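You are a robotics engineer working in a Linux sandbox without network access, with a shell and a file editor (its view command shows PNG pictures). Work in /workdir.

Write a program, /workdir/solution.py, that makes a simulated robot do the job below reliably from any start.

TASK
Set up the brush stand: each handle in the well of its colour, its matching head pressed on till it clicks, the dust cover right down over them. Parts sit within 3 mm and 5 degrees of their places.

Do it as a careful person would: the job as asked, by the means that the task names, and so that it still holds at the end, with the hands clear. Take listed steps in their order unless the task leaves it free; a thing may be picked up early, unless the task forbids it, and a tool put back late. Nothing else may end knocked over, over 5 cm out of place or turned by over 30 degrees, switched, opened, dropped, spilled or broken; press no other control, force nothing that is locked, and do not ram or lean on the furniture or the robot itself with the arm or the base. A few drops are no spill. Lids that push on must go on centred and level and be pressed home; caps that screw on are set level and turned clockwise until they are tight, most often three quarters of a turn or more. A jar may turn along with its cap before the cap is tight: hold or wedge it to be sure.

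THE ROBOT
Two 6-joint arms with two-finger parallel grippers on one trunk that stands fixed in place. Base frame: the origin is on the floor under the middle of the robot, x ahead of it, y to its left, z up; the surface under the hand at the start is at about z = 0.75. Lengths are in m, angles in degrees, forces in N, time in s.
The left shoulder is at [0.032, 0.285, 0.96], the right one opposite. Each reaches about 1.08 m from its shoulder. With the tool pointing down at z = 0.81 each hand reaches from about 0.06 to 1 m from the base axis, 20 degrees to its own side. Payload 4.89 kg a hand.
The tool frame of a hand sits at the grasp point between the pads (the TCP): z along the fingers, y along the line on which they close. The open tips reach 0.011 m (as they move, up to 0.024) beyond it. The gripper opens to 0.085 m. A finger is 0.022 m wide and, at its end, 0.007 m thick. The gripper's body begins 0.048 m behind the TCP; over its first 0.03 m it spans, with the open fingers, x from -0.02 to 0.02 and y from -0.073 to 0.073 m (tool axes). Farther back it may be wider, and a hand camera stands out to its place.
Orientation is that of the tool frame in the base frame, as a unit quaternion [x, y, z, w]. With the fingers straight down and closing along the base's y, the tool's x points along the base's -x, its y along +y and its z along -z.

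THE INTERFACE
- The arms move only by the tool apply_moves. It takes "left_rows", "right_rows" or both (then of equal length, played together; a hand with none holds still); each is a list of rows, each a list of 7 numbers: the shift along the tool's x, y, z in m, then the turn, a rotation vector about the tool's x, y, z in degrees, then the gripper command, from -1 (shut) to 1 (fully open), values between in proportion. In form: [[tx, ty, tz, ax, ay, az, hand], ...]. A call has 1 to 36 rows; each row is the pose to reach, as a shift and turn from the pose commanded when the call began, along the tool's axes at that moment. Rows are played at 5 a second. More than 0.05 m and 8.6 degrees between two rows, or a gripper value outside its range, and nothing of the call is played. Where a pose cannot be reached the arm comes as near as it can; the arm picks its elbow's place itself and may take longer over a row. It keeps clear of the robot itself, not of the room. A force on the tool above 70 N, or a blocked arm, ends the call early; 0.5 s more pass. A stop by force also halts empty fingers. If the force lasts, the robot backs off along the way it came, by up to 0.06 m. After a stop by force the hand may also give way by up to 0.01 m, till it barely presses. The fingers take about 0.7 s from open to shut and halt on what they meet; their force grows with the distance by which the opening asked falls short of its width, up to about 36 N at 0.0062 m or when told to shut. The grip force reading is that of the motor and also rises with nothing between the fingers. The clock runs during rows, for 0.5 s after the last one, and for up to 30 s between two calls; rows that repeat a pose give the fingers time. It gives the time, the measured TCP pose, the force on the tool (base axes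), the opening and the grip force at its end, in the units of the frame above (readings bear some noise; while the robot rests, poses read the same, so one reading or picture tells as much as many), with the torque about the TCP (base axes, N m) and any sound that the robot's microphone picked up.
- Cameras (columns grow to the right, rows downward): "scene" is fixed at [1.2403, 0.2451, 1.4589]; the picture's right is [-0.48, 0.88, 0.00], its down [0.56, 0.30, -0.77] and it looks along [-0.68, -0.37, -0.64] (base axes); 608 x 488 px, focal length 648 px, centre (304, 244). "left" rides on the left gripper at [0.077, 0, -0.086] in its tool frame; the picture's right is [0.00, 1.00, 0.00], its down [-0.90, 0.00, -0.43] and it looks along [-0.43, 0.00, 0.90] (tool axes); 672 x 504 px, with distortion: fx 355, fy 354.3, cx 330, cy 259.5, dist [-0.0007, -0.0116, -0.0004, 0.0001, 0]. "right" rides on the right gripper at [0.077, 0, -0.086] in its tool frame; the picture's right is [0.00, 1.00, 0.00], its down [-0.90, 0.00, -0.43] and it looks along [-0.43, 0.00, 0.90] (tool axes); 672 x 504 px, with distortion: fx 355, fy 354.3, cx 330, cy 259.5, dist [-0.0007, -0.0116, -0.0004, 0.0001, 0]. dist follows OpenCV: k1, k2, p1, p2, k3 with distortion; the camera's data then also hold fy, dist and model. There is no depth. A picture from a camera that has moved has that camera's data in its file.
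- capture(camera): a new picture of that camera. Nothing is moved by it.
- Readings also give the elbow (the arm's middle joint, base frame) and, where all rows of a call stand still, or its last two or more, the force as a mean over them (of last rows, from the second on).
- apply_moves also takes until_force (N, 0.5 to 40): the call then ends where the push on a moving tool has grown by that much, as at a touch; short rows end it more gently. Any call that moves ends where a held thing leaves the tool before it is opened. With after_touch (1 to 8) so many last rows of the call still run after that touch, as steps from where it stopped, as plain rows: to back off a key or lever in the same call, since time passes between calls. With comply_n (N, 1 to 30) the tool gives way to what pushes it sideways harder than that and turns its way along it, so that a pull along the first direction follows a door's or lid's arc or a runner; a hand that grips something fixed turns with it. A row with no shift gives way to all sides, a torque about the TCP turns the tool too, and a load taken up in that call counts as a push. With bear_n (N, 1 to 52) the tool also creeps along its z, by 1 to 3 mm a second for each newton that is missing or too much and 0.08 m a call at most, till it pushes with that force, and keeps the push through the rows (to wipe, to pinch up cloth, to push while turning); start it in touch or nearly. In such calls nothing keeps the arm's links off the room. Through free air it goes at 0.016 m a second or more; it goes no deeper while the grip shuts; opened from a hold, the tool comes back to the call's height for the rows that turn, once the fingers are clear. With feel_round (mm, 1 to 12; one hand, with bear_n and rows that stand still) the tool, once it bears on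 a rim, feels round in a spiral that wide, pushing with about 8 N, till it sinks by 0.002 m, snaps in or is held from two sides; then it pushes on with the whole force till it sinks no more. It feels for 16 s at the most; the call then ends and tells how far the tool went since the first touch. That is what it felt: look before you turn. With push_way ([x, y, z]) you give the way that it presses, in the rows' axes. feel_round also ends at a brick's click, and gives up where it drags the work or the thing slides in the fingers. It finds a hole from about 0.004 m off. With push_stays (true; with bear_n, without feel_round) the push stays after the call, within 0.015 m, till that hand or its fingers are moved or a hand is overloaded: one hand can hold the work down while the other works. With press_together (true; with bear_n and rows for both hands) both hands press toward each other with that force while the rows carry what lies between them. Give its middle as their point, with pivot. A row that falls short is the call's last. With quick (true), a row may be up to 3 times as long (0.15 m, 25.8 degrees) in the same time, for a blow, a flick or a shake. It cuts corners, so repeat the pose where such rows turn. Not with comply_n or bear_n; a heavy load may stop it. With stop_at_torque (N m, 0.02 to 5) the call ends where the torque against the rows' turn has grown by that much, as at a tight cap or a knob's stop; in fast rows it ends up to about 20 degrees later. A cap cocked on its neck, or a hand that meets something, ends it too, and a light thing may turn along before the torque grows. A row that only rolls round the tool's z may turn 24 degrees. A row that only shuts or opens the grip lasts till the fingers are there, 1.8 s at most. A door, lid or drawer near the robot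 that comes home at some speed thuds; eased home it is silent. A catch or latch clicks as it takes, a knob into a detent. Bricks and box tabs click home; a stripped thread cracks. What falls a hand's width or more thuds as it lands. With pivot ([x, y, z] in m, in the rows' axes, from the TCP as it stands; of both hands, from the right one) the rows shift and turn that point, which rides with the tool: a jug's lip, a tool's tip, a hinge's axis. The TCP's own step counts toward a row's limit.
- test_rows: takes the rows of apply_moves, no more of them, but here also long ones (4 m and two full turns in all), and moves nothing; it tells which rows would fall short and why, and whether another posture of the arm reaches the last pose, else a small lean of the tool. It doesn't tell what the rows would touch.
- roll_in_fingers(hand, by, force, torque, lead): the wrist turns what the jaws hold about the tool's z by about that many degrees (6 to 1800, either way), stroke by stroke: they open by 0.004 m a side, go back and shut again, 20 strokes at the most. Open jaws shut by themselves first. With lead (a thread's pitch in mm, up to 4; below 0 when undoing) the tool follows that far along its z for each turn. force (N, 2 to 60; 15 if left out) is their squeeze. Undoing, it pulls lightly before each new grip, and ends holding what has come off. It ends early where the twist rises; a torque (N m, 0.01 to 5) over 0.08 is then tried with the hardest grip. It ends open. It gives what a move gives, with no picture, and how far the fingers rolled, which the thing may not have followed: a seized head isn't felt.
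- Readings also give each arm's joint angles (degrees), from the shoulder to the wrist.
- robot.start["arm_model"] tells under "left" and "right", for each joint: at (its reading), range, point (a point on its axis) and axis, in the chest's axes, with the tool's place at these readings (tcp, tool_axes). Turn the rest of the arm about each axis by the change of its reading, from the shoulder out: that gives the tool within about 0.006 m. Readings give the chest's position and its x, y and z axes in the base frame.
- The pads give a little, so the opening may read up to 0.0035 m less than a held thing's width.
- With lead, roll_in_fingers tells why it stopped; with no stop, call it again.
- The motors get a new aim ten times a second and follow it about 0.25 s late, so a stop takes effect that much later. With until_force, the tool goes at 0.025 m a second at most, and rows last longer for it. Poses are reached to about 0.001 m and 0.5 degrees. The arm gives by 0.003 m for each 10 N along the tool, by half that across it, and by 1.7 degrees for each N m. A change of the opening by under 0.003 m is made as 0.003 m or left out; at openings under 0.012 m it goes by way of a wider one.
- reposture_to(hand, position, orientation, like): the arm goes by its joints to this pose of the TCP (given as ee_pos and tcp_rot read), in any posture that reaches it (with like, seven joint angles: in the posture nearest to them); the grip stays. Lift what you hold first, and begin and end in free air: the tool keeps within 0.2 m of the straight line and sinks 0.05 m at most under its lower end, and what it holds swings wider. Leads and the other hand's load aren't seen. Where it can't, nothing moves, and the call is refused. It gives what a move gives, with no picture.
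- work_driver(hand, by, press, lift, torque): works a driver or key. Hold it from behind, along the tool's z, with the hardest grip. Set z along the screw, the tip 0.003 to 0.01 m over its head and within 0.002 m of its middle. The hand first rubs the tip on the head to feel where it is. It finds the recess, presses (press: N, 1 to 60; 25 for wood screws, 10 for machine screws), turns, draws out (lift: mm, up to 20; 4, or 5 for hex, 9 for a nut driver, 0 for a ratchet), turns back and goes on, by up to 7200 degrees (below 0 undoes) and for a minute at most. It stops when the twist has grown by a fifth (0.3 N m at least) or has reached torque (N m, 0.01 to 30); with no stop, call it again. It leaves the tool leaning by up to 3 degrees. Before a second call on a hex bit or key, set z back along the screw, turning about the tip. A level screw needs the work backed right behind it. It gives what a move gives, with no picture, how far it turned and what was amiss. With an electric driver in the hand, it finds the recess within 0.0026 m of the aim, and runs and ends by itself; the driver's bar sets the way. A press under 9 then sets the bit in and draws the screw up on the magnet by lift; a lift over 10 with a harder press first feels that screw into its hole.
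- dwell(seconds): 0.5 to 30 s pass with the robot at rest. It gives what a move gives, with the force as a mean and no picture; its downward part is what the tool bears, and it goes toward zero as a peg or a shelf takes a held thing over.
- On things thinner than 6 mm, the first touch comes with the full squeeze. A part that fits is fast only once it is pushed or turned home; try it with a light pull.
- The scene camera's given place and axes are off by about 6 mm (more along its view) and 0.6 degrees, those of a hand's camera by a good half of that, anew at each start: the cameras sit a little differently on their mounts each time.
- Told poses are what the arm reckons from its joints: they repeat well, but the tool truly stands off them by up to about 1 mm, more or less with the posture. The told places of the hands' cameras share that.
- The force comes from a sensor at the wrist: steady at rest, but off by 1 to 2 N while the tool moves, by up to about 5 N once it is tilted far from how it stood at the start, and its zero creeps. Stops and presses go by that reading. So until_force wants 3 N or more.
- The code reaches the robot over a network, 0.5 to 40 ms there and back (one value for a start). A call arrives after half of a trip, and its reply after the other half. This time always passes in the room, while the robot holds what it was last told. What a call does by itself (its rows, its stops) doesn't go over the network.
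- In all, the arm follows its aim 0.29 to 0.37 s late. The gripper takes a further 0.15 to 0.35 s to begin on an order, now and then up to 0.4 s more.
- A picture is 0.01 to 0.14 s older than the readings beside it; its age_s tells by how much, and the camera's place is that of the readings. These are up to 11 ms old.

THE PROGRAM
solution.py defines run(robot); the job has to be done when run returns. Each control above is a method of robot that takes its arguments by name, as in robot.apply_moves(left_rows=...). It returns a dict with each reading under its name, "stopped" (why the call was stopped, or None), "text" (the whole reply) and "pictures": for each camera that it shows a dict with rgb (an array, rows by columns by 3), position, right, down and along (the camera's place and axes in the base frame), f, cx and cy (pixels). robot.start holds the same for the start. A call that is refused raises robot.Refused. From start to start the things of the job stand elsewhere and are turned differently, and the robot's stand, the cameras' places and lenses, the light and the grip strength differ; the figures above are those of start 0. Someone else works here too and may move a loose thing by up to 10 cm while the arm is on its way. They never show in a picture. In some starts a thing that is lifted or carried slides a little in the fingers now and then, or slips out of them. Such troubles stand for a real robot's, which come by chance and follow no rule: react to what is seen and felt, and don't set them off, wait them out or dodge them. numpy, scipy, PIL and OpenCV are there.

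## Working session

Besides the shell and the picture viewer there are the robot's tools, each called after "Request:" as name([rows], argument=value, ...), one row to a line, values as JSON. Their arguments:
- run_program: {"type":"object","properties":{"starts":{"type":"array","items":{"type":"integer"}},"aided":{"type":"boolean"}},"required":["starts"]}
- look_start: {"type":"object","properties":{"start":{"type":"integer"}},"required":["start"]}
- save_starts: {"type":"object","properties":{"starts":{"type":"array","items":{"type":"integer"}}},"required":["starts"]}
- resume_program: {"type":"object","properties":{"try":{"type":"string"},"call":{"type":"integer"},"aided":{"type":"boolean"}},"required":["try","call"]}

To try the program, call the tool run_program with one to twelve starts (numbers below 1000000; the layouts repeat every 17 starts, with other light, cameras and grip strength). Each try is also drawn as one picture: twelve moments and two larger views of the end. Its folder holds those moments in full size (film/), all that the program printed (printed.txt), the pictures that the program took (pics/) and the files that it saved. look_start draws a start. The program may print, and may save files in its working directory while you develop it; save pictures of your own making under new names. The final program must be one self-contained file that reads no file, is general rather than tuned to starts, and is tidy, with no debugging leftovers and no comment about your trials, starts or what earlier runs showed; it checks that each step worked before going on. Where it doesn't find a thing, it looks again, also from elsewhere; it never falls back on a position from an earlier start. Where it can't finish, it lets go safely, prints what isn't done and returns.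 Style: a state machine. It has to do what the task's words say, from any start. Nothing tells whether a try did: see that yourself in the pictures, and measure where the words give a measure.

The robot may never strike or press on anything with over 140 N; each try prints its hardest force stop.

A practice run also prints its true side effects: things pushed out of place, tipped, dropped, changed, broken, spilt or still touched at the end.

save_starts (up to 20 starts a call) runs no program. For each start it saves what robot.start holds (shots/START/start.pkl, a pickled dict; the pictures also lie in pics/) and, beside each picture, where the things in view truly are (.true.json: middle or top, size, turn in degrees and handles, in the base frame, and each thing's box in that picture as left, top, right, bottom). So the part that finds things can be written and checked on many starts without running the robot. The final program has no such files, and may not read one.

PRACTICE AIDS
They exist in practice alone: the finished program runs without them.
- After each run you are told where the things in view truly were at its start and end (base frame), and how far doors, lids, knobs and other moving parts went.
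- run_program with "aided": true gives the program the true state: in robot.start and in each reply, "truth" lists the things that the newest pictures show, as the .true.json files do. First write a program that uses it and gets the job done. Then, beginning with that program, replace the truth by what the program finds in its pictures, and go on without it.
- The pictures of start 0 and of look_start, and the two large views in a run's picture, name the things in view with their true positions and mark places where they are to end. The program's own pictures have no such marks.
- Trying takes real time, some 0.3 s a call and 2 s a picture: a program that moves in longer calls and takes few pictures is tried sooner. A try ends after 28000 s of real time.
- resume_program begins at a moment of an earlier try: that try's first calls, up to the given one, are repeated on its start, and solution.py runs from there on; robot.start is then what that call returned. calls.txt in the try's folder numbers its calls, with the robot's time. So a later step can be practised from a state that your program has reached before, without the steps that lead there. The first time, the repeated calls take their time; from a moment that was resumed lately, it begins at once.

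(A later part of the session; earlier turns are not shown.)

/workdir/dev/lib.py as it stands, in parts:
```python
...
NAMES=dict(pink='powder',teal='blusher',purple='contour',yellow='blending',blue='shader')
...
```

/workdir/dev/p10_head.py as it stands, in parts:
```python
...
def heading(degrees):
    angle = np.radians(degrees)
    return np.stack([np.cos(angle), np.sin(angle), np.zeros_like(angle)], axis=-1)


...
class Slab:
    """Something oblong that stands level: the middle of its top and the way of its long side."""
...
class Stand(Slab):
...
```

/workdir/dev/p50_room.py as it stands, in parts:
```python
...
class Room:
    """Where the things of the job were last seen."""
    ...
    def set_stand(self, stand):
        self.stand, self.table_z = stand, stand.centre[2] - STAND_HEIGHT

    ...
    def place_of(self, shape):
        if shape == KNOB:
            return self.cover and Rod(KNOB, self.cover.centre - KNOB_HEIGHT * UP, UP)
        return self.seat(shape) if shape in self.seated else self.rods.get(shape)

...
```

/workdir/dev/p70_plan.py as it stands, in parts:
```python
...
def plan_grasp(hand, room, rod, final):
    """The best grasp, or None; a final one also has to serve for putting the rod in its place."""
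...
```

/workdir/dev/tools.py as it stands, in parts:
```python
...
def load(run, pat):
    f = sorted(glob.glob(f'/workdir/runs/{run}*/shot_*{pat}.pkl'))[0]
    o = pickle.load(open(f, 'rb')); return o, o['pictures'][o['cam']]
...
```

```bash
cd /workdir && cat dev/p50_room.py dev/p60_arm.py
```

```text
# ---------------------------------------------------------------- what stands on the table

Solid = namedtuple("Solid", "centre axes half radius")


def capsule(start, end, radius):
    length = np.linalg.norm(end - start)
    return Solid((start + end) / 2, frame_along((end - start) / length if length else UP), UP * length / 2, radius)


def block(slab, size, low, high, along=0.0, across=0.0):
    """A box that is turned like the slab, between two heights above its centre."""
    return Solid(slab.at(along, across, (low + high) / 2), turn(UP, slab.yaw), np.array([*size, high - low]) / 2, 0.0)


def rod_solids(rod):
    shape = rod.shape
    if not shape.tuft_radius:
        return [capsule(rod.at(0.004), rod.at(shape.length - 0.004), shape.radius)]
    widest = shape.length - shape.tuft_radius
    neck = (shape.gold_end + widest) / 2
    return [capsule(rod.at(0.004), rod.at(shape.gold_end), shape.radius + 0.0005),
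            capsule(rod.at(neck), rod.at(neck), (shape.gold_radius + shape.tuft_radius) / 2 + 0.001),
            capsule(rod.at(widest), rod.at(widest), shape.tuft_radius + 0.001)]


def distances(solids, points):
    """From each point to the nearest of the solids; negative inside."""
    points = np.asarray(points, np.float32)
    flat, nearest = points.reshape(-1, 3).T.copy(), np.full(points.size // 3, np.inf, np.float32)
    for centre, axes, half, radius in solids:
        outside = np.abs(np.float32(axes.T) @ flat - np.float32(centre @ axes)[:, None]) - np.float32(half)[:, None]
        beyond = np.sqrt(np.square(np.maximum(outside, 0)).sum(axis=0))
        np.minimum(nearest, beyond + np.minimum(outside.max(axis=0), 0) - radius, out=nearest)
    return nearest.reshape(points.shape[:-1])


def ball_clearance(solids, balls, positions, rotations):
    """For each tool pose, the least distance from the solids of balls that ride with the tool."""
    points = positions[..., None, :] + balls[:, :3] @ np.swapaxes(rotations, -1, -2)
    return (distances(solids, points) - balls[:, 3]).min(axis=-1)


def clearance(solids, hand, opening, positions, rotations):
    """For each tool pose, the least distance of the hand and the arm from the solids."""
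    arm = distances(solids, posture(hand, positions, rotations).balls).min(axis=-1) - 0.062
    return np.minimum(arm, ball_clearance(solids, hand_balls(round(opening, 3)), positions, rotations))


class Room:
    """Where the things of the job were last seen."""

    def __init__(self):
        self.table_z = TABLE_Z
        self.stand = self.board = self.cover = None
        self.rods = {}
        self.cups = {}
        self.seated = {}

    def set_stand(self, stand):
        self.stand, self.table_z = stand, stand.centre[2] - STAND_HEIGHT

    def seat(self, shape):
        """A part's place in the finished stand, as its handle was seen to stand there."""
        if shape == KNOB:
            return Rod(KNOB, self.stand.centre + (COVER_HEIGHT - WELL_DEPTH) * UP, UP)
        foot = self.stand.well(shape.colour) - WELL_DEPTH * UP + self.seated.get(HANDLES[shape.colour], 0.0)
        return Rod(shape, foot + (shape.kind == "head") * HANDLES[shape.colour].body_end * UP, UP)

    def place_of(self, shape):
        if shape == KNOB:
            return self.cover and Rod(KNOB, self.cover.centre - KNOB_HEIGHT * UP, UP)
        return self.seat(shape) if shape in self.seated else self.rods.get(shape)

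    def landmarks(self):
        """Points that are known to lie over the table."""
        points = [rod.base for rod in self.rods.values()] + list(self.cups.values())
        for slab, size in [(self.stand, FLANGE_SIZE), (self.board, BOARD_SIZE), (self.cover, COVER_SIZE)]:
            if slab:
                points += list(slab.at(*rectangle_sides(size, (2, 0))[0].T))
        return np.array(points)

    def solids(self, *without):
        """Everything to keep clear of, the table first, but for the given parts."""
        solids = [block(Slab(self.table_z * UP, 0.0), (4.0, 4.0), -1.0, 0.0)]
        if self.stand:
            solids += [block(self.stand, BLOCK_SIZE, -STAND_HEIGHT, 0.0),
                       block(self.stand, FLANGE_SIZE, -STAND_HEIGHT, -WELL_DEPTH)]
        if self.board:
            (length, width), floor = BOARD_SIZE, BOARD_FLOOR - BOARD_RIM
            solids.append(block(self.board, BOARD_SIZE, -BOARD_RIM, floor))
            for sign in (-1, 1):
                solids += [block(self.board, (length, 0.004), floor, 0.0005, across=sign * (width / 2 - 0.002)),
                           block(self.board, (0.004, width), floor, 0.0005, along=sign * (length / 2 - 0.002))]
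            pegs = self.board.at(PEG_PITCH * np.arange(-2, 3), 0.0, floor)
            solids += [capsule(peg, peg + (PEG_TOP - BOARD_FLOOR - 0.003) * UP, 0.004) for peg in pegs]
        if len(self.cups) > 1:
            feet = np.array(list(self.cups.values()))
            row = Slab(feet.mean(axis=0), azimuth(np.linalg.svd(feet - feet.mean(axis=0))[2][0]) % 180)
            solids.append(block(row, HANDLE_BOARD_SIZE, -BOARD_FLOOR, 0.0, across=-CUPS_AHEAD))
            solids += [capsule(foot, foot + 0.014 * UP, 0.013) for foot in feet]
        if self.cover and KNOB not in without:
            solids += self.cover_solids()
        for shape in {**self.rods, **self.seated}:
            if shape not in (*without, KNOB):
                solids += rod_solids(self.place_of(shape))
        return solids

    def cover_solids(self):
        return [block(self.cover, COVER_SIZE, -KNOB_HEIGHT - COVER_HEIGHT, -KNOB_HEIGHT),
                capsule(self.cover.centre - KNOB_HEIGHT * UP, self.cover.centre - 0.008 * UP, KNOB_RADIUS + 0.002)]

    def backdrop(self):
        """A wall just behind the things of the job: other things stand there, and the hands have no business."""
        if not self.stand:
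            return []
        rear = [*self.stand.wells(), *(rod.base for rod in self.rods.values())]
        rear += [self.cover.centre] if self.cover else []
        wall = Slab(np.array([max(point[0] for point in rear) + 0.55, 0.0, self.table_z]), 0.0)
        return [block(wall, (1.0, 4.0), 0.0, 1.0)]


# ---------------------------------------------------------------- moving an arm

class Trouble(Exception):
    """A step did not go as it should."""


@dataclass
class Load:
    """What a hand holds, in its tool frame. The side is the cover's long way."""
    rod: Rod
    side: np.ndarray
    width: float

    def balls(self):
        shape = self.rod.shape
        if shape == KNOB:
            half = np.array([*COVER_SIZE, 0.0]) / 2
            axes = np.stack([self.side, np.cross(self.rod.axis, self.side), self.rod.axis])
            points = self.rod.base + box_points(np.array([-half - COVER_HEIGHT * UP, half]), 0.02) @ axes
            return np.column_stack([points, np.zeros(len(points))])
        s = np.linspace(shape.radius, shape.length - max(shape.radius, shape.tuft_radius), 9)
        return np.column_stack([self.rod.at(s), np.linspace(shape.radius, max(shape.radius, shape.tuft_radius), 9)])


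class Arm:
    """One arm with its hand camera. The aim is the pose last commanded, from which rows are counted."""

    def __init__(self, robot, hand, room):
        self.robot, self.hand, self.room = robot, hand, room
        self.take_readings(robot.start)
        self.aim, self.aim_rotation = self.position, self.rotation
        self.opening = FULL_OPENING
        self.camera = Camera(robot.start["pictures"][hand], self.position, self.rotation)
        self.calibrated = False
        self.load = None

    def take_readings(self, reply):
        self.position = np.array(reply[f"{self.hand}_ee_pos"], float)
        self.rotation = Rot.from_quat(reply[f"{self.hand}_tcp_rot"]).as_matrix()
        self.width = reply[f"{self.hand}_gripper_width"]
        self.text = reply["text"]

    def natural_yaw(self, point):
        return azimuth(point - ARM_BASE * MIRROR[self.hand])

    def holds(self):
        """Whether the fingers still stand apart on something."""
        return self.opening == 0 and self.width > 0.005

    def view(self):
        picture = self.robot.capture(camera=self.hand)["pictures"][self.hand]
        return View(picture, self.camera, self.position, self.rotation, self.width)

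    def play(self, positions, rotations, **options):
        """Send poses as the rows of one call; gives the reason why it was stopped, if it was."""
        shifts = (positions - self.aim) @ self.aim_rotation
        turns = Rot.from_matrix(self.aim_rotation.T @ rotations).as_rotvec(degrees=True)
        rows = np.column_stack([shifts, turns, np.full(len(shifts), 2 * self.opening / FULL_OPENING - 1)])
        reply = self.robot.apply_moves(**{f"{self.hand}_rows": rows.tolist()}, **options)
        self.take_readings(reply)
        self.aim, self.aim_rotation = positions[-1], rotations[-1]
        return reply["stopped"]

    def follow_readings(self, share):
        """Take the aim to be nearer to the measured pose."""
        error = Rot.from_matrix(self.rotation @ self.aim_rotation.T).as_rotvec()
        self.aim = self.aim + share * (self.position - self.aim)
        self.aim_rotation = Rot.from_rotvec(share * error).as_matrix() @ self.aim_rotation

    def check_load(self):
        if self.load and not self.holds():
            raise Trouble(f"the {self.load.rod.shape} slipped out of the fingers")

    def follow(self, positions, rotations):
        """Go through poses in free air and come to rest at the last."""
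        while len(positions):
            turned = Rot.from_matrix(self.aim_rotation.T @ rotations[:34]).magnitude()
            count = int(np.argmax(np.append(turned, np.pi) > 2.5))
            rows = [*range(count)] + [count - 1] * 2 * (count == len(positions))
            stopped = self.play(positions[rows], rotations[rows])
            astray = np.linalg.norm(self.position - self.aim) > 0.006
            self.follow_readings(1.0 if stopped or astray else 0.4)
            self.check_load()
            if stopped or astray:
                raise Trouble(f"the {self.hand} arm did not get through: {stopped or 'it fell short'}")
            positions, rotations = positions[count:], rotations[count:]

    def line(self, position, rotation, step):
        rotation = self.aim_rotation if rotation is None else rotation
        swing = Rot.from_matrix(rotation @ self.aim_rotation.T).as_rotvec()
        count = int(np.ceil(max(np.linalg.norm(position - self.aim) / step, np.linalg.norm(swing) / 0.1, 1)))
        parts = np.arange(1, count + 1)[:, None] / count
        return self.aim + parts * (position - self.aim), Rot.from_rotvec(parts * swing).as_matrix() @ self.aim_rotation

    def move(self, position, rotation=None, step=0.02):
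        self.follow(*self.line(position, rotation, step))

    def touch(self, position, force, step=0.003):
        """Go straight toward a position until the push has grown by the force; tells whether it did."""
        start = self.aim
        positions, rotations = self.line(position, None, max(step, np.linalg.norm(position - start) / 35))
        stopped = self.play(positions, rotations, until_force=force)
        if stopped:
            way = unit(position - start)
            self.aim = start + way * ((self.position - start) @ way)
        self.check_load()
        return bool(stopped)

    def set_opening(self, opening):
        self.opening = float(np.clip(opening, 0, FULL_OPENING))
        self.play(np.tile(self.aim, (5, 1)), np.tile(self.aim_rotation, (5, 1, 1)))

    def clearance(self, positions, rotations, solids, opening=None):
        """For each pose, how far the arm, the hand and its load keep from the solids."""
        opening = (self.load.width if self.load else self.opening) if opening is None else opening
        free = clearance(solids + self.room.backdrop(), self.hand, opening, positions, rotations)
        if self.load:
            free = np.minimum(free, ball_clearance(solids, self.load.balls(), positions, rotations))
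        return free

    def path(self, corners, rotation):
        """Poses along straight legs; on the middle one the wrist's joints turn evenly to the new rotation."""
        step, degrees = (0.025, 5.5) if self.load else (0.04, 7.5)
        ends = posture(self.hand, np.array(corners[1:3]), np.array([self.aim_rotation, rotation])).wrist_angles
        fine = rotations_from(self.hand, np.linspace(*ends, 41))
        swept = 40 * np.degrees(Rot.from_matrix(np.swapaxes(fine[:-1], 1, 2) @ fine[1:]).magnitude().max())
        positions, angles = [], []
        for leg, (start, end) in enumerate(zip(corners, corners[1:])):
            count = int(np.ceil(max(np.linalg.norm(end - start) / step, (leg == 1) * max(swept / degrees, 1))))
            positions.append(np.linspace(start, end, count + 1)[1:])
            angles.append(np.linspace(ends[leg // 2], ends[(leg + 1) // 2], count + 1)[1:])
        return np.concatenate(positions), rotations_from(self.hand, np.concatenate(angles))

    def travel(self, position, rotation, opening=None):
        """Go to a pose by the lowest way that keeps clear of everything known, setting the opening as it goes."""
        widest = None if opening is None else max(opening, self.opening)
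        solids = self.room.solids()
        ends = np.array([self.aim, position])
        at_ends = self.clearance(ends, np.array([self.aim_rotation, rotation]), solids, widest)
        inward = [-heading(self.natural_yaw(end)) for end in ends]
        ways = [(ends[0], ends[1])]
        for rise, back in sorted(itertools.product((0, 0.03, 0.06, 0.1, 0.15, 0.2), (0, 0.05, 0.1, 0.17)),
                                 key=lambda way: way[0] + 2 * way[1]):
            ways.append([np.array([*end[:2], ends[:, 2].max() + rise]) + back * way for end, way in zip(ends, inward)])
        best = (-0.008, None)
        for way in ways:
            positions, rotations = self.path([ends[0], *way, ends[1]], rotation)
            if np.all(np.isfinite(posture(self.hand, positions, rotations).strain)):
                gone = np.linalg.norm(positions[:, None] - ends, axis=2)
                wanted = np.minimum((at_ends - 0.001 + 0.1 * gone).min(axis=1), 0.02)
                spare = np.min(self.clearance(positions, rotations, solids, widest) - wanted)
                best = max(best, (spare, (positions, rotations)), key=lambda item: item[0])
                if spare >= 0:
                    break
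        if best[1] is None:
            raise Trouble(f"the {self.hand} arm has no free way")
        self.opening = self.opening if opening is None else opening
        self.follow(*best[1])

    def viewpoints(self, target, wishes, part=None, opening=0.03):
        """For each wish (yaw, pitch, distance) the nearest free pose from which the camera sees the target."""
        grid = np.array(list(itertools.product(self.natural_yaw(target) + np.arange(-90, 91, 15),
                                               (-15, 0, 15, 28, 40, 50), (0.16, 0.19, 0.23, 0.28, 0.35, 0.44))))
        rotations = np.array([tool_rotation(yaw, pitch) for yaw, pitch, _ in grid])
        lean = np.radians(CAMERA_LEAN - 7)
        sights = rotations @ np.array([-np.sin(lean), 0.0, np.cos(lean)])
        positions = target - grid[:, 2:] * sights - rotations @ CAMERA_PLACE
        costs = posture(self.hand, positions, rotations).strain
        near = np.flatnonzero(np.isfinite(costs))
        rays = target - sights[near, None] * np.arange(0.012, 0.15, 0.006)[:, None]
        costs[near] += 4 * (1 - ramp(distances(self.room.solids(part), rays).min(axis=1), -0.004, 0.006))
        poses, solids = [], self.room.solids()
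        for wish in wishes:
            total = costs + np.linalg.norm((grid - wish) / [25, 18, 0.07], axis=1)
            order = np.argsort(total)[:min(len(near), 120)]
            for batch in np.array_split(order, 10):
                free = batch[self.clearance(positions[batch], rotations[batch], solids, opening) > 0.022]
                if len(free):
                    poses.append((positions[free[0]], rotations[free[0]]))
                    costs = costs + 4 * (1 - ramp(np.linalg.norm(sights - sights[free[0]], axis=1), 0.15, 0.55))
                    break
        return poses

    def look(self, target, wishes, part=None):
        """Pictures of a target from near the wished viewpoints."""
        opening = None if self.load else 0.03
        views = []
        for position, rotation in self.viewpoints(target, wishes, part, opening):
            self.travel(position, rotation, opening)
            views.append(self.view())
        return views

    def park(self):
        position, rotation = np.array([0.5, -0.46, 1.08]) * MIRROR[self.hand], tool_rotation(0.0, 5.0)
        if np.linalg.norm(position - self.aim) > 0.01:
            self.travel(position, rotation)
```

```bash
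cd /workdir && cat dev/p70_plan.py dev/lib.py dev/tools.py; head -c 1800 all_truth.txt
```

```text
# ---------------------------------------------------------------- choosing how to hold a part

APPROACH, FINGER_GAP = 0.045, 0.004
LIFT = {"handle": 0.04, "head": 0.025, "cover": 0.025}
HOVER = {"handle": 0.055, "head": 0.035, "cover": 0.152}


@dataclass
class Grasp:
    """A tool pose from which to close on a rod. The lean is the angle between the fingers and the rod."""
    position: np.ndarray
    rotation: np.ndarray
    width: float
    lean: float
    cost: float
    gap: float = FINGER_GAP

    @property
    def opening(self):
        return self.width + 2 * self.gap


def side_grasp(rod, out, lean, bite, s, cost, gap=FINGER_GAP):
    """Fingers that come from the side out and end at s, bite beyond the axis; the camera is toward the base."""
    cos, sin, width = np.cos(np.radians(lean)), np.sin(np.radians(lean)), 2 * rod.shape.radius
    x, z = cos * out - sin * rod.axis, -cos * rod.axis - sin * out
    position = rod.at(s) - (bite - PAD_WIDTH / 2 * abs(cos)) * out - tip_depth(width) * z
    return Grasp(position, np.column_stack([x, np.cross(z, x), z]), width, lean, cost, gap)


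def height_over_support(rod, s):
    """How high the axis of a lying rod is, at s, over its lowest point."""
    shape, level = rod.shape, np.hypot(*rod.axis[:2])
    far = (shape.length - shape.tuft_radius, shape.tuft_radius) if shape.tuft_radius else (shape.body_end, shape.radius)
    return rod.at(s)[2] - min(rod.base[2] - shape.radius * level, rod.at(far[0])[2] - far[1])


def upright_grasps(rod):
    """Heads are held by the sleeve, under their bristles; handles above the depth of the well."""
    lowest, deepest, leans = {"handle": (0.044, 0.016, {35: 0.0, 45: 0.1, 55: 0.3}),
                              "head": (0.002, 0.008, {55: 0.0, 62: 0.2, 47: 0.3}),
                              "cover": (0.003, 0.015, {25: 0.0, 35: 0.1, 45: 0.3, 55: 0.6})}[rod.shape.kind]
    for (lean, cost), yaw in itertools.product(leans.items(), range(-80, 81, 10)):
        out = unit(np.cross(rod.axis, heading(yaw + 90)))
        bite = min(PAD_WIDTH * np.cos(np.radians(lean)) - 0.001, deepest)
        s = lowest + PAD_WIDTH / 2 * np.sin(np.radians(lean))
        yield side_grasp(rod, out, lean, bite, s, cost + abs(yaw) / 300, FINGER_GAP + 0.003 * (rod.shape == KNOB))


def lying_grasps(rod, leans):
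    """From above, with the fingertips as near to what the rod lies on as they can go."""
    out = -frame_along(rod.axis)[:, 0]
    places = {0.006: 0.0, 0.003: 0.2, 0.009: 0.2, 0.0: 0.6} if rod.shape.kind == "head" else {0.055: 0.0, 0.063: 0.3}
    for (lean, lean_cost), (s, place_cost), gap in itertools.product(leans.items(), places.items(), (0.004, 0.002)):
        deepest = min(height_over_support(rod, s + 0.009 * np.sign(90 - lean)) - 0.0008, 0.008)
        for bite in (deepest, 0.0035):
            cost = lean_cost + place_cost + 200 * (FINGER_GAP - gap) + 400 * max(0.0055 - bite, 0)
            yield side_grasp(rod, out, lean, bite, s, cost, gap)


def shifting_grasps(rod):
    """Holds that serve only to lay a rod down elsewhere: at any lean, or a head by its two ends."""
    grasps = list(lying_grasps(rod, {90: 0.0, 75: 0.1, 105: 0.1, 60: 0.3, 120: 0.3}))
    if rod.shape.kind == "head":
        down, side, _ = frame_along(rod.axis).T
        rotation, length = np.column_stack([np.cross(rod.axis, down), rod.axis, down]), rod.shape.length
        bite = min(height_over_support(rod, 0.0), height_over_support(rod, length)) - 0.0015
        for aside in (0.0, -0.004, 0.004, -0.007, 0.007):
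            position = rod.at(length / 2) + aside * side + (min(bite, 0.005) - tip_depth(length)) * down
            grasps.append(Grasp(position, rotation, length, 90, 1.0 + 80 * abs(aside)))
    return grasps + [replace(grasp, rotation=grasp.rotation * [-1, -1, 1]) for grasp in grasps]


def load_of(rod, room, position, rotation, width):
    """The rod as it lies in fingers that have closed on it at this pose and drawn it to their middle."""
    held = rod.relative(position, rotation)
    if abs(held.axis[1]) > 0.7:
        held.base = held.base - held.at(rod.shape.length / 2) * [0, 1, 0]
        side = rotation.T @ np.cross(UP, rod.axis)
    else:
        held = Rod(rod.shape, held.base * [1, 0, 1], unit(held.axis * [1, 0, 1]))
        side = rotation.T @ heading(room.cover.yaw) if rod.shape == KNOB else np.array([0.0, 1.0, 0.0])
    return Load(held, unit(side - held.axis * (side @ held.axis)), width)


def carrying_poses(load, bases, axes, sides):
    """The tool poses at which the load has these bases, axes and sides."""
    axes, sides = np.broadcast_arrays(axes, sides)
    rotations = (np.stack([sides, np.cross(axes, sides), axes], axis=-1)
                 @ np.stack([load.side, np.cross(load.rod.axis, load.side), load.rod.axis]))
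    return bases - rotations @ load.rod.base, rotations


def visit_costs(hand, solids, opening, positions, rotations, rise):
    """What it costs to be at poses, to leave them straight up by rise and to leave them backward."""
    back = rotations[..., 2]
    places = np.stack([positions, positions + 0.004 * UP, positions + rise * UP,
                       positions - 0.02 * back, positions - APPROACH * back], axis=1)
    turns = np.repeat(rotations[:, None], 5, axis=1)
    costs = 2 * posture(hand, places, turns).strain.max(axis=1)
    near = np.isfinite(costs)
    if near.any():
        free = clearance(solids, hand, opening, places[near], turns[near])
        costs[near] += np.where(free.min(axis=1) > 0.0002, 2 * (1 - ramp(free[:, 1:].min(axis=1), 0, 0.005)), np.inf)
    return costs


def plan_placing(hand, room, load):
    """The best way to hold the load at its seat: its cost and the way of the load's side."""
    shape, seat = load.rod.shape, room.seat(load.rod.shape)
    yaws = room.stand.yaw + np.array([0.0, 180.0]) if shape == KNOB else np.arange(10.0, 171.0, 8.0)
    positions, rotations = carrying_poses(load, seat.base, UP, heading(yaws))
    solids = room.solids(shape) if shape.kind != "head" else room.solids(shape, HANDLES[shape.colour])
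    costs = visit_costs(hand, solids + room.backdrop(), load.width + 2 * FINGER_GAP, positions, rotations,
                        HOVER[shape.kind]) + np.abs(wrap(yaws - room.stand.yaw, 180)) / 150
    return costs.min(), heading(yaws[np.argmin(costs)])


def plan_laying(hand, room, load):
    """A free spot of the table at which to lay the load so that it is easy to take: cost, rod and side."""
    shape, landmarks = load.rod.shape, room.landmarks()
    low, high = landmarks.min(axis=0), landmarks.max(axis=0)
    spots = np.array(list(itertools.product(np.arange(low[0] + 0.02, room.stand.centre[0], 0.02),
                                            np.arange(low[1], high[1], 0.02), [room.table_z + shape.radius])))
    solids = room.solids(shape)
    space = np.minimum(distances(solids[1:], spots.reshape(-1, 3)), 0.03 + shape.length / 2)
    nearness = 0.03 * np.linalg.norm(spots.reshape(-1, 3) - room.stand.centre, axis=1)
    spots = spots[np.argsort(nearness - space)[:6]]
    rise = np.arcsin((shape.tuft_radius - shape.radius) / (shape.length - shape.tuft_radius)) if shape.tuft_radius else 0
    yaws = np.tile(np.arange(0.0, 360.0, 30.0), len(spots))
    axes, sides = heading(yaws) * np.cos(rise) + UP * np.sin(rise), heading(yaws + 90)
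    bases = np.repeat(spots, 12, axis=0) - axes * shape.length / 2
    bases[:, 2] = room.table_z + shape.radius
    positions, rotations = carrying_poses(load, bases + 0.012 * UP, axes, sides)
    solids += room.backdrop()
    costs = visit_costs(hand, solids, load.width + 2 * FINGER_GAP, positions, rotations, 0.03)
    retakes = [next(lying_grasps(Rod(shape, base, axis), {60: 0.0})) for base, axis in zip(bases, axes)]
    positions, rotations = (np.array([getattr(grasp, name) for grasp in retakes]) for name in ("position", "rotation"))
    costs += np.min([visit_costs(other, solids, 0.022, positions + 0.002 * UP, rotations, 0.03) + (other != hand)
                     for other in MIRROR], axis=0) + np.abs(np.abs(wrap(yaws)) - 100) / 200
    best = int(np.argmin(costs))
    return costs[best], Rod(shape, bases[best], axes[best]), sides[best]


def plan_grasp(hand, room, rod, final):
    """The best grasp, or None; a final one also has to serve for putting the rod in its place."""
    if rod.upright:
        grasps = list(upright_grasps(rod)) if final else []
    else:
        grasps = list(lying_grasps(rod, {60: 0.0, 53: 0.2, 67: 0.1, 74: 0.4})) if final else shifting_grasps(rod)
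    solids = room.solids(rod.shape) + room.backdrop()
    for opening in {grasp.opening for grasp in grasps}:
        alike = [grasp for grasp in grasps if grasp.opening == opening]
        costs = visit_costs(hand, solids, opening, np.array([grasp.position for grasp in alike]),
                            np.array([grasp.rotation for grasp in alike]), LIFT[rod.shape.kind])
        for grasp, cost in zip(alike, costs):
            grasp.cost += cost
    best, placing = None, {}
    for grasp in sorted(grasps, key=lambda grasp: grasp.cost):
        if grasp.cost >= (best.cost if best else np.inf):
            break
        load = load_of(rod, room, grasp.position, grasp.rotation, grasp.width)
        key = tuple(np.round([*load.rod.axis, *load.side], 1))
        if key not in placing:
            placing[key] = (plan_placing if final else plan_laying)(hand, room, load)[0]
        grasp.cost += placing[key]
        if grasp.cost < (best.cost if best else np.inf):
            best = grasp
    return best
import sys, glob, pickle, time
from tools import load, save, grid, zoom
import numpy as np
np.set_printoptions(suppress=True, linewidth=200, precision=2)
for f in sorted(glob.glob('/workdir/dev/p[0-9][0-9]_*.py')): exec(compile(open(f).read(), f, 'exec'), globals())
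def views(run, hand):
    out={}; cam=None
    for f in sorted(glob.glob(f'/workdir/runs/{run}/shot*_{hand}_*.pkl')):
        o=pickle.load(open(f,'rb')); p=o['pictures'][hand]; P=np.array(o[hand+'_ee_pos']); R=Rot.from_quat(o[hand+'_tcp_rot']).as_matrix()
        cam=cam or Camera(p,P,R); out[o['tag']]=View(p,cam,P,R,o[hand+'_gripper_width'])
    return out
def truth(run):
    by={}
    for t in pickle.load(open(f'/workdir/runs/{run}/truth.pkl','rb')): by.setdefault(t['name'],[]).append(t)
    return by
NAMES=dict(pink='powder',teal='blusher',purple='contour',yellow='blending',blue='shader')
def calibrated(run,hand):
    V=views(run,hand); S=[]; 
    for t,v in V.items():
        if 'stand' not in t: continue
        if not S:
            s=find_stand(v,.792,3)
            if s: balance_white(v,s)
        s=find_stand(v,.792)
        s=s and fit_stand(v,s,0.01)
        if s is None: continue
        if S and s.colours!=st.colours: s=Stand(s.centre,s.yaw+180,s.colours[::-1])
        st=s; S.append((v,ring_centres(v,s)))
    st=calibrate(v.camera,S,st)
    for v in V.values(): v.place_camera()
    return V,st
def show(v,gamma=0.7): return np.clip(255*(v.rgb*v.camera.gain/255.)**gamma,0,255).astype(np.uint8)
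import pickle, glob, numpy as np, cv2
from PIL import Image
def load(run, pat):
    f = sorted(glob.glob(f'/workdir/runs/{run}*/shot_*{pat}.pkl'))[0]
    o = pickle.load(open(f, 'rb')); return o, o['pictures'][o['cam']]
def save(name, im): Image.fromarray(np.ascontiguousarray(im)).save(f'/workdir/view/{name}.png')
def grid(ims, cols):
    h = max(i.shape[0] for i in ims); w = max(i.shape[1] for i in ims)
    rows = (len(ims) + cols - 1) // cols
    out = np.zeros((rows * h, cols * w, 3), np.uint8)
    for k, i in enumerate(ims): out[k // cols * h:k // cols * h + i.shape[0], k % cols * w:k % cols * w + i.shape[1]] = i
    return out
def zoom(im, x0, y0, x1, y1, k=3):
    return cv2.resize(im[y0:y1, x0:x1], None, fx=k, fy=k, interpolation=cv2.INTER_CUBIC)
def proj(pic, P):
    P = np.asarray(P, float); d = P - pic['position']
    z = d @ pic['along']; x = d @ pic['right'] / z; y = d @ pic['down'] / z
    k1, k2, p1, p2, k3 = pic.get('dist', np.zeros(5)); r2 = x * x + y * y; s = 1 + r2 * (k1 + r2 * (k2 + r2 * k3))
    xd = x * s + 2 * p1 * x * y + p2 * (r2 + 2 * x * x); yd = y * s + p1 * (r2 + 2 * y * y) + 2 * p2 * x * y
    return np.stack([pic['f'] * xd + pic['cx'], pic.get('fy', pic['f']) * yd + pic['cy']], -1)
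def ray(pic, uv):
    uv = np.asarray(uv, float).reshape(-1, 1, 2)
    K = np.array([[pic['f'], 0, pic['cx']], [0, pic.get('fy', pic['f']), pic['cy']], [0, 0, 1]])
    n = cv2.undistortPoints(uv, K, np.array(pic.get('dist', np.zeros(5)), float)).reshape(-1, 2)
    d = n[:, :1] * pic['right'] + n[:, 1:] * pic['down'] + pic['along']
    return d / np.linalg.norm(d, axis=1, keepdims=True)
def on_plane(pic, uv, p0, n):
    d = ray(pic, uv); t = (np.asarray(p0) - pic['position']) @ n / (d @ n)
    return pic['position'] + d * t[:, None]
from scipy.spatial.transform import Rotation as Rot
np.set_printoptions(suppress=True, linewidth=200)
def rectify(pic, p0, ex, ey, xr, yr, k=4, step=10):
    """orthographic view of the plane p0 + x ex + y ey (mm ranges), k px per mm, with a grid."""
    xs = np.arange(xr[0], xr[1], 1 / k); ys = np.arange(yr[0], yr[1], 1 / k)
    X, Y = np.meshgrid(xs, ys)
    uv = proj(pic, np.asarray(p0) + (X[..., None] * ex + Y[..., None] * ey) / 1000).astype(np.float32)
    im = cv2.remap(pic['rgb'], uv[..., 0], uv[..., 1], cv2.INTER_CUBIC)
    ov = im.copy()
    for x in range(int(np.ceil(xr[0] / step)) * step, int(xr[1]), step):
        c = int((x - xr[0]) * k); cv2.line(ov, (c, 0), (c, len(ys)), (0, 255, 0), 1)
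    for y in range(int(np.ceil(yr[0] / step)) * step, int(yr[1]), step):
        c = int((y - yr[0]) * k); cv2.line(ov, (0, c), (len(xs), c), (0, 255, 0), 1)
    im = cv2.addWeighted(im, 0.75, ov, 0.25, 0)
    for x in range(int(np.ceil(xr[0] / step / 2)) * step * 2, int(xr[1]), step * 2): cv2.putText(im, str(x), (int((x - xr[0]) * k) - 8, 12), 0, 0.4, (255, 255, 0), 1)
    for y in range(int(np.ceil(yr[0] / step / 2)) * step * 2, int(yr[1]), step * 2): cv2.putText(im, str(y), (0, int((y - yr[0]) * k) + 4), 0, 0.4, (255, 255, 0), 1)
    return im
--- 0
[0.5289, 0.1856, 1.0527] [0.635, -0.3171, 1.0551] [1.2403 0.2451 1.4589] [-0.6775 -0.3691 -0.6362] 647.7
blending brush head  (0.708, -0.265, 0.781) [0.015, 0.015, 0.047] 102.0 0 [0.758, 0.805] slr
blusher brush head   (0.743, -0.43, 0.785) [0.025, 0.025, 0.055] 102.0 0 [0.758, 0.813] slr
brush handle         (0.715, 0.224, 0.801) [0.013, 0.013, 0.087] 98.0 0 [0.758, 0.845] slr
brush handle         (0.721, 0.183, 0.801) [0.013, 0.013, 0.087] 98.0 0 [0.758, 0.845] slr
brush handle         (0.727, 0.141, 0.801) [0.013, 0.013, 0.087] 98.0 0 [0.758, 0.845] slr
brush handle         (0.733, 0.1, 0.801) [0.013, 0.013, 0.087] 98.0 0 [0.758, 0.845] slr
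brush handle         (0.739, 0.058, 0.801) [0.013, 0.013, 0.087] 98.0 0 [0.758, 0.845] slr
brush head board     (0.726, -0.348, 0.758) [0.22, 0.06, 0.016] -78.0 0 [0.75, 0.766] slr
brush pot            (0.965, -0.275, 0.798) [0.08, 0.078, 0.095] -90.0 0 [0.75, 0.845] slr
brush stand          (0.846, -0.128, 0.771) [0.214, 0.07, 0.042] -91.0 0 [0.75, 0.792] slr
contour brush head   (0.726, -0.348, 0.782) [0.021, 0.021, 0.049] 102.0 0 [0.758, 0.807] slr
dust cover           (0.816, 0.154, 0.843) [0.204, 0.06, 0.17] 98.0 0 [0.758, 0.928] slr
handle board         (0.777, 0.148, 0.765) [0.235, 0.17, 0.03] -82.0 0 [0.75, 0.78] slr
powder brush head    (0.717, -0.306, 0.788) [0.031, 0.031, 0.06] 102.0 0 [0.758, 0.818] slr
shader brush head    (0.734, -0.389, 0.778) [0.014, 0.014, 0.041] 102.0 0 [0.758, 0.799] slr
--- 1
[0.6228, 0.2666, 1.0895] [0.6622, -0.2826, 1.0455] [0.9463 0.6575 1.3489] [-0.2847 -0.7603 -0.5838] 579.3
blending brush head  (0.709, -0.191, 0.757) [0.015, 0.015, 0.047] -11.0 89 [0.749, 0.766] slr
blusher brush head   (0.793, -0.349, 0.785) [0.025, 0.025, 0.055] 90.0 0 [0.758, 0.813] slr
brush handle         (0.77
```

```bash
cd /workdir && python3 - <<'E'
import json,glob
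f=sorted(glob.glob('shots/1/pics/*.true.json'))
print(f)
d=json.load(open(f[0]))
print(type(d), d.keys() if isinstance(d,dict) else '')
for k,v in d.items():
    print(k, str(v)[:900])
E
grep -E "^---|head  |head +\(" all_truth.txt | awk '/^---/{print; next} {if ($0 !~ / 0 \[/) print}'
```

```text
['shots/1/pics/000_left.true.json', 'shots/1/pics/000_right.true.json', 'shots/1/pics/000_scene.true.json']
<class 'dict'> dict_keys(['time_s', 'things'])
time_s 0.0
things [{'name': 'brush stand', 'centre': [0.895, -0.106, 0.771], 'size': [0.214, 0.07, 0.042], 'yaw': 98.0, 'tilt': 0, 'foot_top_z': [0.75, 0.792], 'box': [-9, 323, 154, 391]}, {'name': 'brush handle', 'centre': [0.776, 0.181, 0.801], 'size': [0.013, 0.013, 0.087], 'yaw': 89.0, 'tilt': 0, 'foot_top_z': [0.758, 0.845], 'box': [250, 286, 270, 323]}, {'name': 'brush handle', 'centre': [0.779, 0.307, 0.801], 'size': [0.013, 0.013, 0.087], 'yaw': 89.0, 'tilt': 0, 'foot_top_z': [0.758, 0.845], 'box': [357, 288, 373, 325]}, {'name': 'brush handle', 'centre': [0.775, 0.139, 0.801], 'size': [0.013, 0.013, 0.087], 'yaw': 89.0, 'tilt': 0, 'foot_top_z': [0.758, 0.845], 'box': [213, 286, 236, 323]}, {'name': 'brush handle', 'centre': [0.777, 0.223, 0.801], 'size': [0.013, 0.013, 0.087], 'yaw': 89.0, 'tilt': 0, 'foot_top_z': [0.758, 0.845], 'box': [287, 287, 302, 324]}, {'name': 'brush handle', 'centre': [0
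--- 0
--- 1
blending brush head  (0.709, -0.191, 0.757) [0.015, 0.015, 0.047] -11.0 89 [0.749, 0.766] slr
shader brush head    (0.753, -0.289, 0.757) [0.014, 0.014, 0.041] -165.0 95 [0.746, 0.768] slr
--- 2
blending brush head  (0.807, -0.245, 0.757) [0.015, 0.015, 0.047] 93.0 89 [0.747, 0.768] slr
blusher brush head   (0.795, -0.503, 0.766) [0.025, 0.025, 0.055] -124.0 69 [0.742, 0.791] slr
shader brush head    (0.782, -0.41, 0.765) [0.014, 0.014, 0.041] -13.0 95 [0.755, 0.774] slr
--- 3
shader brush head    (0.84, -0.337, 0.757) [0.014, 0.014, 0.041] 129.0 95 [0.745, 0.768] slr
--- 4
blending brush head  (0.664, -0.047, 0.757) [0.015, 0.015, 0.047] 117.0 88 [0.747, 0.767] slr
--- 5
--- 6
blending brush head  (0.749, -0.147, 0.757) [0.015, 0.015, 0.047] -173.0 89 [0.747, 0.768] slr
shader brush head    (0.779, -0.267, 0.765) [0.014, 0.014, 0.041] -87.0 95 [0.756, 0.773] slr
--- 7
blusher brush head   (0.782, -0.455, 0.766) [0.025, 0.025, 0.055] -48.0 104 [0.742, 0.79] slr
shader brush head    (0.706, -0.392, 0.757) [0.014, 0.014, 0.041] -150.0 95 [0.747, 0.767] slr
--- 8
blusher brush head   (0.713, -0.368, 0.767) [0.025, 0.025, 0.055] 11.0 67 [0.745, 0.789] slr
--- 9
blusher brush head   (0.698, -0.446, 0.76) [0.025, 0.025, 0.055] 21.0 82 [0.74, 0.78] slr
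--- 10
--- 11
blending brush head  (0.826, -0.201, 0.757) [0.015, 0.015, 0.047] 20.0 89 [0.748, 0.766] slr
blusher brush head   (0.747, -0.422, 0.76) [0.025, 0.025, 0.055] 29.0 83 [0.742, 0.778] slr
powder brush head    (0.734, -0.277, 0.762) [0.031, 0.031, 0.06] -94.0 79 [0.736, 0.787] slr
shader brush head    (0.775, -0.365, 0.757) [0.014, 0.014, 0.041] 81.0 95 [0.746, 0.768] slr
--- 12
blusher brush head   (0.827, -0.342, 0.766) [0.025, 0.025, 0.055] -143.0 68 [0.742, 0.791] slr
--- 13
blending brush head  (0.722, -0.2, 0.757) [0.015, 0.015, 0.047] 19.0 89 [0.747, 0.768] slr
shader brush head    (0.729, -0.335, 0.757) [0.014, 0.014, 0.041] 149.0 95 [0.747, 0.766] slr
--- 14
blusher brush head   (0.823, -0.464, 0.76) [0.025, 0.025, 0.055] 137.0 82 [0.74, 0.78] slr
shader brush head    (0.782, -0.391, 0.765) [0.014, 0.014, 0.041] -160.0 95 [0.755, 0.774] slr
--- 15
blending brush head  (0.785, -0.26, 0.757) [0.015, 0.015, 0.047] 112.0 89 [0.747, 0.768] slr
powder brush head    (0.808, -0.313, 0.768) [0.031, 0.031, 0.06] -152.0 67 [0.739, 0.797] slr
--- 16
blusher brush head   (0.763, -0.482, 0.767) [0.025, 0.025, 0.055] -142.0 66 [0.742, 0.792] slr
shader brush head    (0.817, -0.408, 0.766) [0.014, 0.014, 0.041] -128.0 87 [0.758, 0.774] slr
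```

View /workdir/start0/pics/000_scene.png

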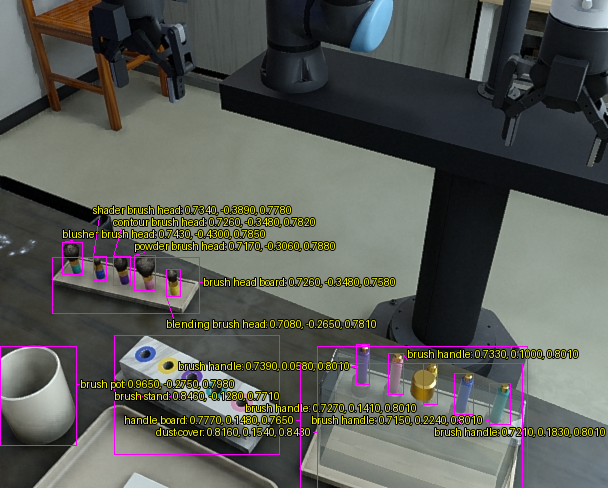

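```bash
cd /workdir/dev && cat > t_plan.py <<'E'
from lib import *
import json
def things(n):
    seen=[]
    for f in sorted(glob.glob(f'/workdir/shots/{n}/pics/*.true.json')):
        for t in json.load(open(f))['things']:
            if not any(t['name']==u['name'] and t['centre']==u['centre'] for u in seen): seen.append(t)
    by={}
    for t in seen: by.setdefault(t['name'],[]).append(t)
    return by
def room_of(n, az=0):
    by=things(n); room=Room()
    s=by['brush stand'][0]; room.set_stand(Stand(np.array([*s['centre'][:2],.792]),s['yaw'],COLOURS))
    b=by['brush head board'][0]; room.board=Slab(np.array([*b['centre'][:2],.75+BOARD_RIM]),b['yaw'])
    c=by['dust cover'][0]; room.cover=Slab(np.array([*c['centre'][:2],.928]),c['yaw'])
    for col,h in zip(('purple','pink','yellow','blue','teal'),sorted(by['brush handle'],key=lambda t:t['centre'][1])):
        foot=np.array([*h['centre'][:2],.758]); room.rods[HANDLES[col]]=Rod(HANDLES[col],foot,UP); room.cups[col]=foot
    for col in COLOURS:
        t=by[NAMES[col]+' brush head'][0]; sh=HEADS[col]; tilt=np.radians(t['tilt'])
        ax=UP*np.cos(tilt)+heading(float(az))*np.sin(tilt)
        room.rods[sh]=Rod(sh,np.array(t['centre'])-ax*sh.length/2,ax)
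    return room
def best(room,shape,final=True):
    out=[]
    for hand in ('left','right'):
        g=plan_grasp(hand,room,room.place_of(shape),final)
        out.append(f"{hand[0]}:{g.cost:.1f}/{g.lean}" if g else f"{hand[0]}:-")
    return ' '.join(out)
if __name__=='__main__':
  for n in range(17):
    room=room_of(n); t0=time.time(); print('--',n)
    print('  handles',' | '.join([ (best(room,HANDLES[c]), room.seated.__setitem__(HANDLES[c],np.zeros(3)), room.rods.pop(HANDLES[c]))[0] for c in COLOURS]))
    o=[]
    for c in COLOURS:
        if room.rods[HEADS[c]].upright: o.append(c+' '+best(room,HEADS[c]))
        room.seated[HEADS[c]]=np.zeros(3); room.rods.pop(HEADS[c])
    print('  heads',' | '.join(o))
    print('  cover',best(room,KNOB),f'{time.time()-t0:.1f}s')
E
python3 t_plan.py
```

```text
-- 0
  handles l:0.1/45 r:0.1/45 | l:0.1/35 r:0.1/35 | l:0.1/45 r:0.1/35 | l:0.1/45 r:0.1/35 | l:0.4/55 r:0.1/35
  heads blue l:- r:0.5/55 | yellow l:0.1/55 r:0.1/55 | purple l:- r:0.4/55 | teal l:- r:0.0/55 | pink l:0.7/55 r:0.1/55
  cover l:0.3/35 r:0.1/35 1.2s
-- 1
  handles l:0.5/45 r:0.3/45 | l:0.3/45 r:0.1/45 | l:0.2/45 r:0.1/35 | l:0.1/35 r:0.3/45 | l:0.1/35 r:0.1/35
  heads purple l:2.2/55 r:0.4/55 | teal l:0.6/55 r:0.0/55 | pink l:0.1/55 r:0.1/55
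  cover l:0.4/45 r:0.6/45 1.0s
-- 2
  handles l:0.1/45 r:0.1/45 | l:0.2/45 r:0.1/35 | l:0.4/55 r:0.1/35 | l:0.7/55 r:0.1/35 | l:1.4/55 r:0.1/35
  heads purple l:- r:0.1/55 | pink l:3.3/55 r:0.1/55
  cover l:0.7/55 r:0.1/35 1.0s
-- 3
  handles l:0.8/55 r:0.5/55 | l:0.5/45 r:0.1/35 | l:0.2/45 r:0.1/35 | l:0.1/35 r:0.2/45 | l:0.1/35 r:0.1/35
  heads yellow l:0.3/55 r:0.1/55 | purple l:3.3/55 r:0.7/55 | teal l:1.2/55 r:0.0/55 | pink l:0.1/55 r:0.1/55
  cover l:0.6/45 r:0.4/45 1.2s
-- 4
  handles l:0.7/45 r:0.6/55 | l:0.1/35 r:0.2/45 | l:0.1/35 r:0.1/35 | l:0.2/35 r:0.4/45 | l:0.1/35 r:0.1/35
  heads blue l:0.5/55 r:0.5/55 | purple l:0.8/55 r:0.8/55 | teal l:0.0/55 r:0.1/55 | pink l:0.1/55 r:0.1/55
  cover l:0.0/25 r:0.7/45 1.1s
-- 5
  handles l:0.3/55 r:0.3/55 | l:0.1/35 r:0.1/35 | l:0.1/35 r:0.1/35 | l:0.1/45 r:0.1/35 | l:0.2/45 r:0.1/35
  heads blue l:- r:0.3/55 | yellow l:0.1/55 r:0.1/55 | purple l:- r:0.9/55 | teal l:- r:0.1/55 | pink l:0.5/55 r:0.1/55
  cover l:0.1/35 r:0.1/25 1.2s
-- 6
  handles l:0.2/45 r:1.0/55 | l:0.1/35 r:0.5/55 | l:0.1/35 r:0.1/35 | l:0.1/35 r:0.8/55 | l:0.1/35 r:0.1/35
  heads purple l:1.8/55 r:0.4/55 | teal l:0.2/55 r:0.1/55 | pink l:0.1/55 r:0.1/55
  cover l:0.1/35 r:1.3/55 0.9s
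-- 7
  handles l:0.1/45 r:0.1/45 | l:0.1/45 r:0.1/35 | l:0.2/45 r:0.1/35 | l:0.5/55 r:0.1/35 | l:1.5/55 r:0.1/35
  heads yellow l:0.1/55 r:0.1/55 | purple l:- r:0.1/55 | pink l:- r:0.1/55
  cover l:0.5/45 r:0.0/25 1.1s
-- 8
  handles l:0.2/45 r:0.2/45 | l:0.1/35 r:0.1/35 | l:0.1/35 r:0.1/35 | l:0.1/35 r:0.1/35 | l:0.1/35 r:0.1/35
  heads blue l:0.1/55 r:0.1/55 | yellow l:0.2/55 r:0.2/55 | purple l:0.8/55 r:0.1/55 | pink l:0.1/55 r:0.1/55
  cover l:0.0/25 r:0.2/35 1.0s
-- 9
  handles l:0.2/45 r:0.2/45 | l:0.1/35 r:0.1/35 | l:0.1/35 r:0.1/35 | l:0.1/35 r:0.1/35 | l:0.1/35 r:0.1/35
  heads blue l:- r:0.0/55 | yellow l:0.2/55 r:0.2/55 | purple l:- r:0.1/55 | pink l:0.2/55 r:0.1/55
  cover l:0.1/35 r:0.4/45 1.0s
-- 10
  handles l:0.3/55 r:0.3/55 | l:0.1/35 r:0.1/35 | l:0.1/35 r:0.1/35 | l:0.1/45 r:0.1/35 | l:0.4/55 r:0.1/45
  heads blue l:0.5/55 r:0.3/55 | yellow l:0.2/55 r:0.2/55 | purple l:1.6/55 r:0.1/55 | teal l:0.3/55 r:0.1/55 | pink l:2.3/55 r:0.3/55
  cover l:0.0/25 r:0.1/25 1.2s
-- 11
  handles l:0.2/45 r:0.9/55 | l:0.1/35 r:0.1/45 | l:0.1/35 r:0.1/35 | l:0.1/35 r:0.4/45 | l:0.1/35 r:0.1/35
  heads purple l:0.2/55 r:0.0/55
  cover l:0.1/35 r:0.7/45 0.7s
-- 12
  handles l:0.3/55 r:- | l:0.1/35 r:- | l:0.1/35 r:0.1/35 | l:0.1/35 r:- | l:0.1/45 r:0.2/45
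  heads blue l:- r:0.5/47 | yellow l:0.1/55 r:0.1/55 | purple l:- r:0.2/55 | pink l:0.3/55 r:0.1/55
  cover l:0.2/35 r:- 0.9s
-- 13
  handles l:0.3/55 r:0.3/55 | l:0.1/35 r:0.1/35 | l:0.1/35 r:0.1/35 | l:0.1/35 r:0.1/35 | l:0.1/35 r:0.1/35
  heads purple l:1.2/55 r:0.9/55 | teal l:0.2/55 r:0.1/55 | pink l:0.1/55 r:0.1/55
  cover l:0.0/25 r:0.1/35 1.0s
-- 14
  handles l:0.4/55 r:0.3/55 | l:0.6/35 r:0.1/35 | l:0.7/35 r:0.1/35 | l:0.6/35 r:0.1/45 | l:0.7/35 r:0.6/35
  heads yellow l:1.2/55 r:0.3/55 | purple l:5.0/47 r:0.0/55 | pink l:- r:1.3/55
  cover l:0.3/35 r:0.4/45 1.2s
-- 15
  handles l:0.3/55 r:0.3/55 | l:0.1/45 r:0.0/35 | l:0.2/45 r:0.1/35 | l:0.4/55 r:0.0/35 | l:1.0/55 r:0.0/35
  heads blue l:- r:0.4/55 | purple l:- r:0.0/55 | teal l:- r:0.1/55
  cover l:0.4/45 r:0.3/35 1.0s
-- 16
  handles l:0.3/55 r:0.3/55 | l:0.6/55 r:0.1/35 | l:1.4/55 r:0.1/35 | l:- r:0.1/35 | l:- r:0.1/35
  heads yellow l:0.3/55 r:0.1/55 | purple l:- r:0.1/55 | pink l:- r:0.1/55
  cover l:1.4/55 r:0.2/35 1.1s
```

```bash
cd /workdir/dev && cat > t_plan2.py <<'E'
from t_plan import *
t0=time.time()
for n in range(17):
    base=room_of(n)
    for c in COLOURS:
        if base.rods[HEADS[c]].upright: continue
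        row=[]
        for az in range(0,360,30):
            room=room_of(n,az)
            for k in COLOURS: room.seated[HANDLES[k]]=np.zeros(3); room.rods.pop(HANDLES[k])
            for k in COLOURS:
                if k!=c and room.rods[HEADS[k]].upright: room.seated[HEADS[k]]=np.zeros(3); room.rods.pop(HEADS[k])
            rod=room.rods[HEADS[c]]
            if any(plan_grasp(h,room,rod,True) for h in ('right','left')): row.append('F')
            else:
                g=next((g for h in ('right','left') if (g:=plan_grasp(h,room,rod,False))),None)
                row.append('-' if g is None else 'e' if g.width>.02 else 's')
        print(n,c,''.join(row),f'{time.time()-t0:.0f}')
E
timeout 560 python3 t_plan2.py
```

```text
1 blue FFse--F--esF 2
1 yellow FFFFFFFFFFFF 3
2 blue FFFFFFFFFFFF 4
2 yellow s-sFFFFFFFsF 5
2 teal sssssss--FF- 10
3 blue ---FFF-FFFe- 11
4 yellow FFFFFFFFFFFF 12
6 blue FFFFFFFFFFFF 12
6 yellow FFFe--F--eFF 14
7 blue FFse--F--esF 17
7 teal ssssssssssss 23
8 teal F---sF-Fs--- 26
9 teal ssssssssssss 31
11 blue FFFFFF-FFFFF 32
11 yellow ----eFFFFse- 34
11 teal FFFFFFFFFFFF 35
11 pink FFFFFFFFFFFF 35
12 teal sssF------ss 40
13 blue ssFFFF-FFFFs 42
13 yellow essFsFFFFFFs 44
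14 blue FFFFFFeFFFFs 46
14 teal ssssssssssss 51
15 yellow FFFFFFFFFFFF 52
15 pink FFF--F---FFF 53
16 blue FFFFFFeFFFFs 54
16 teal sssFs-FF--Fs 57
```

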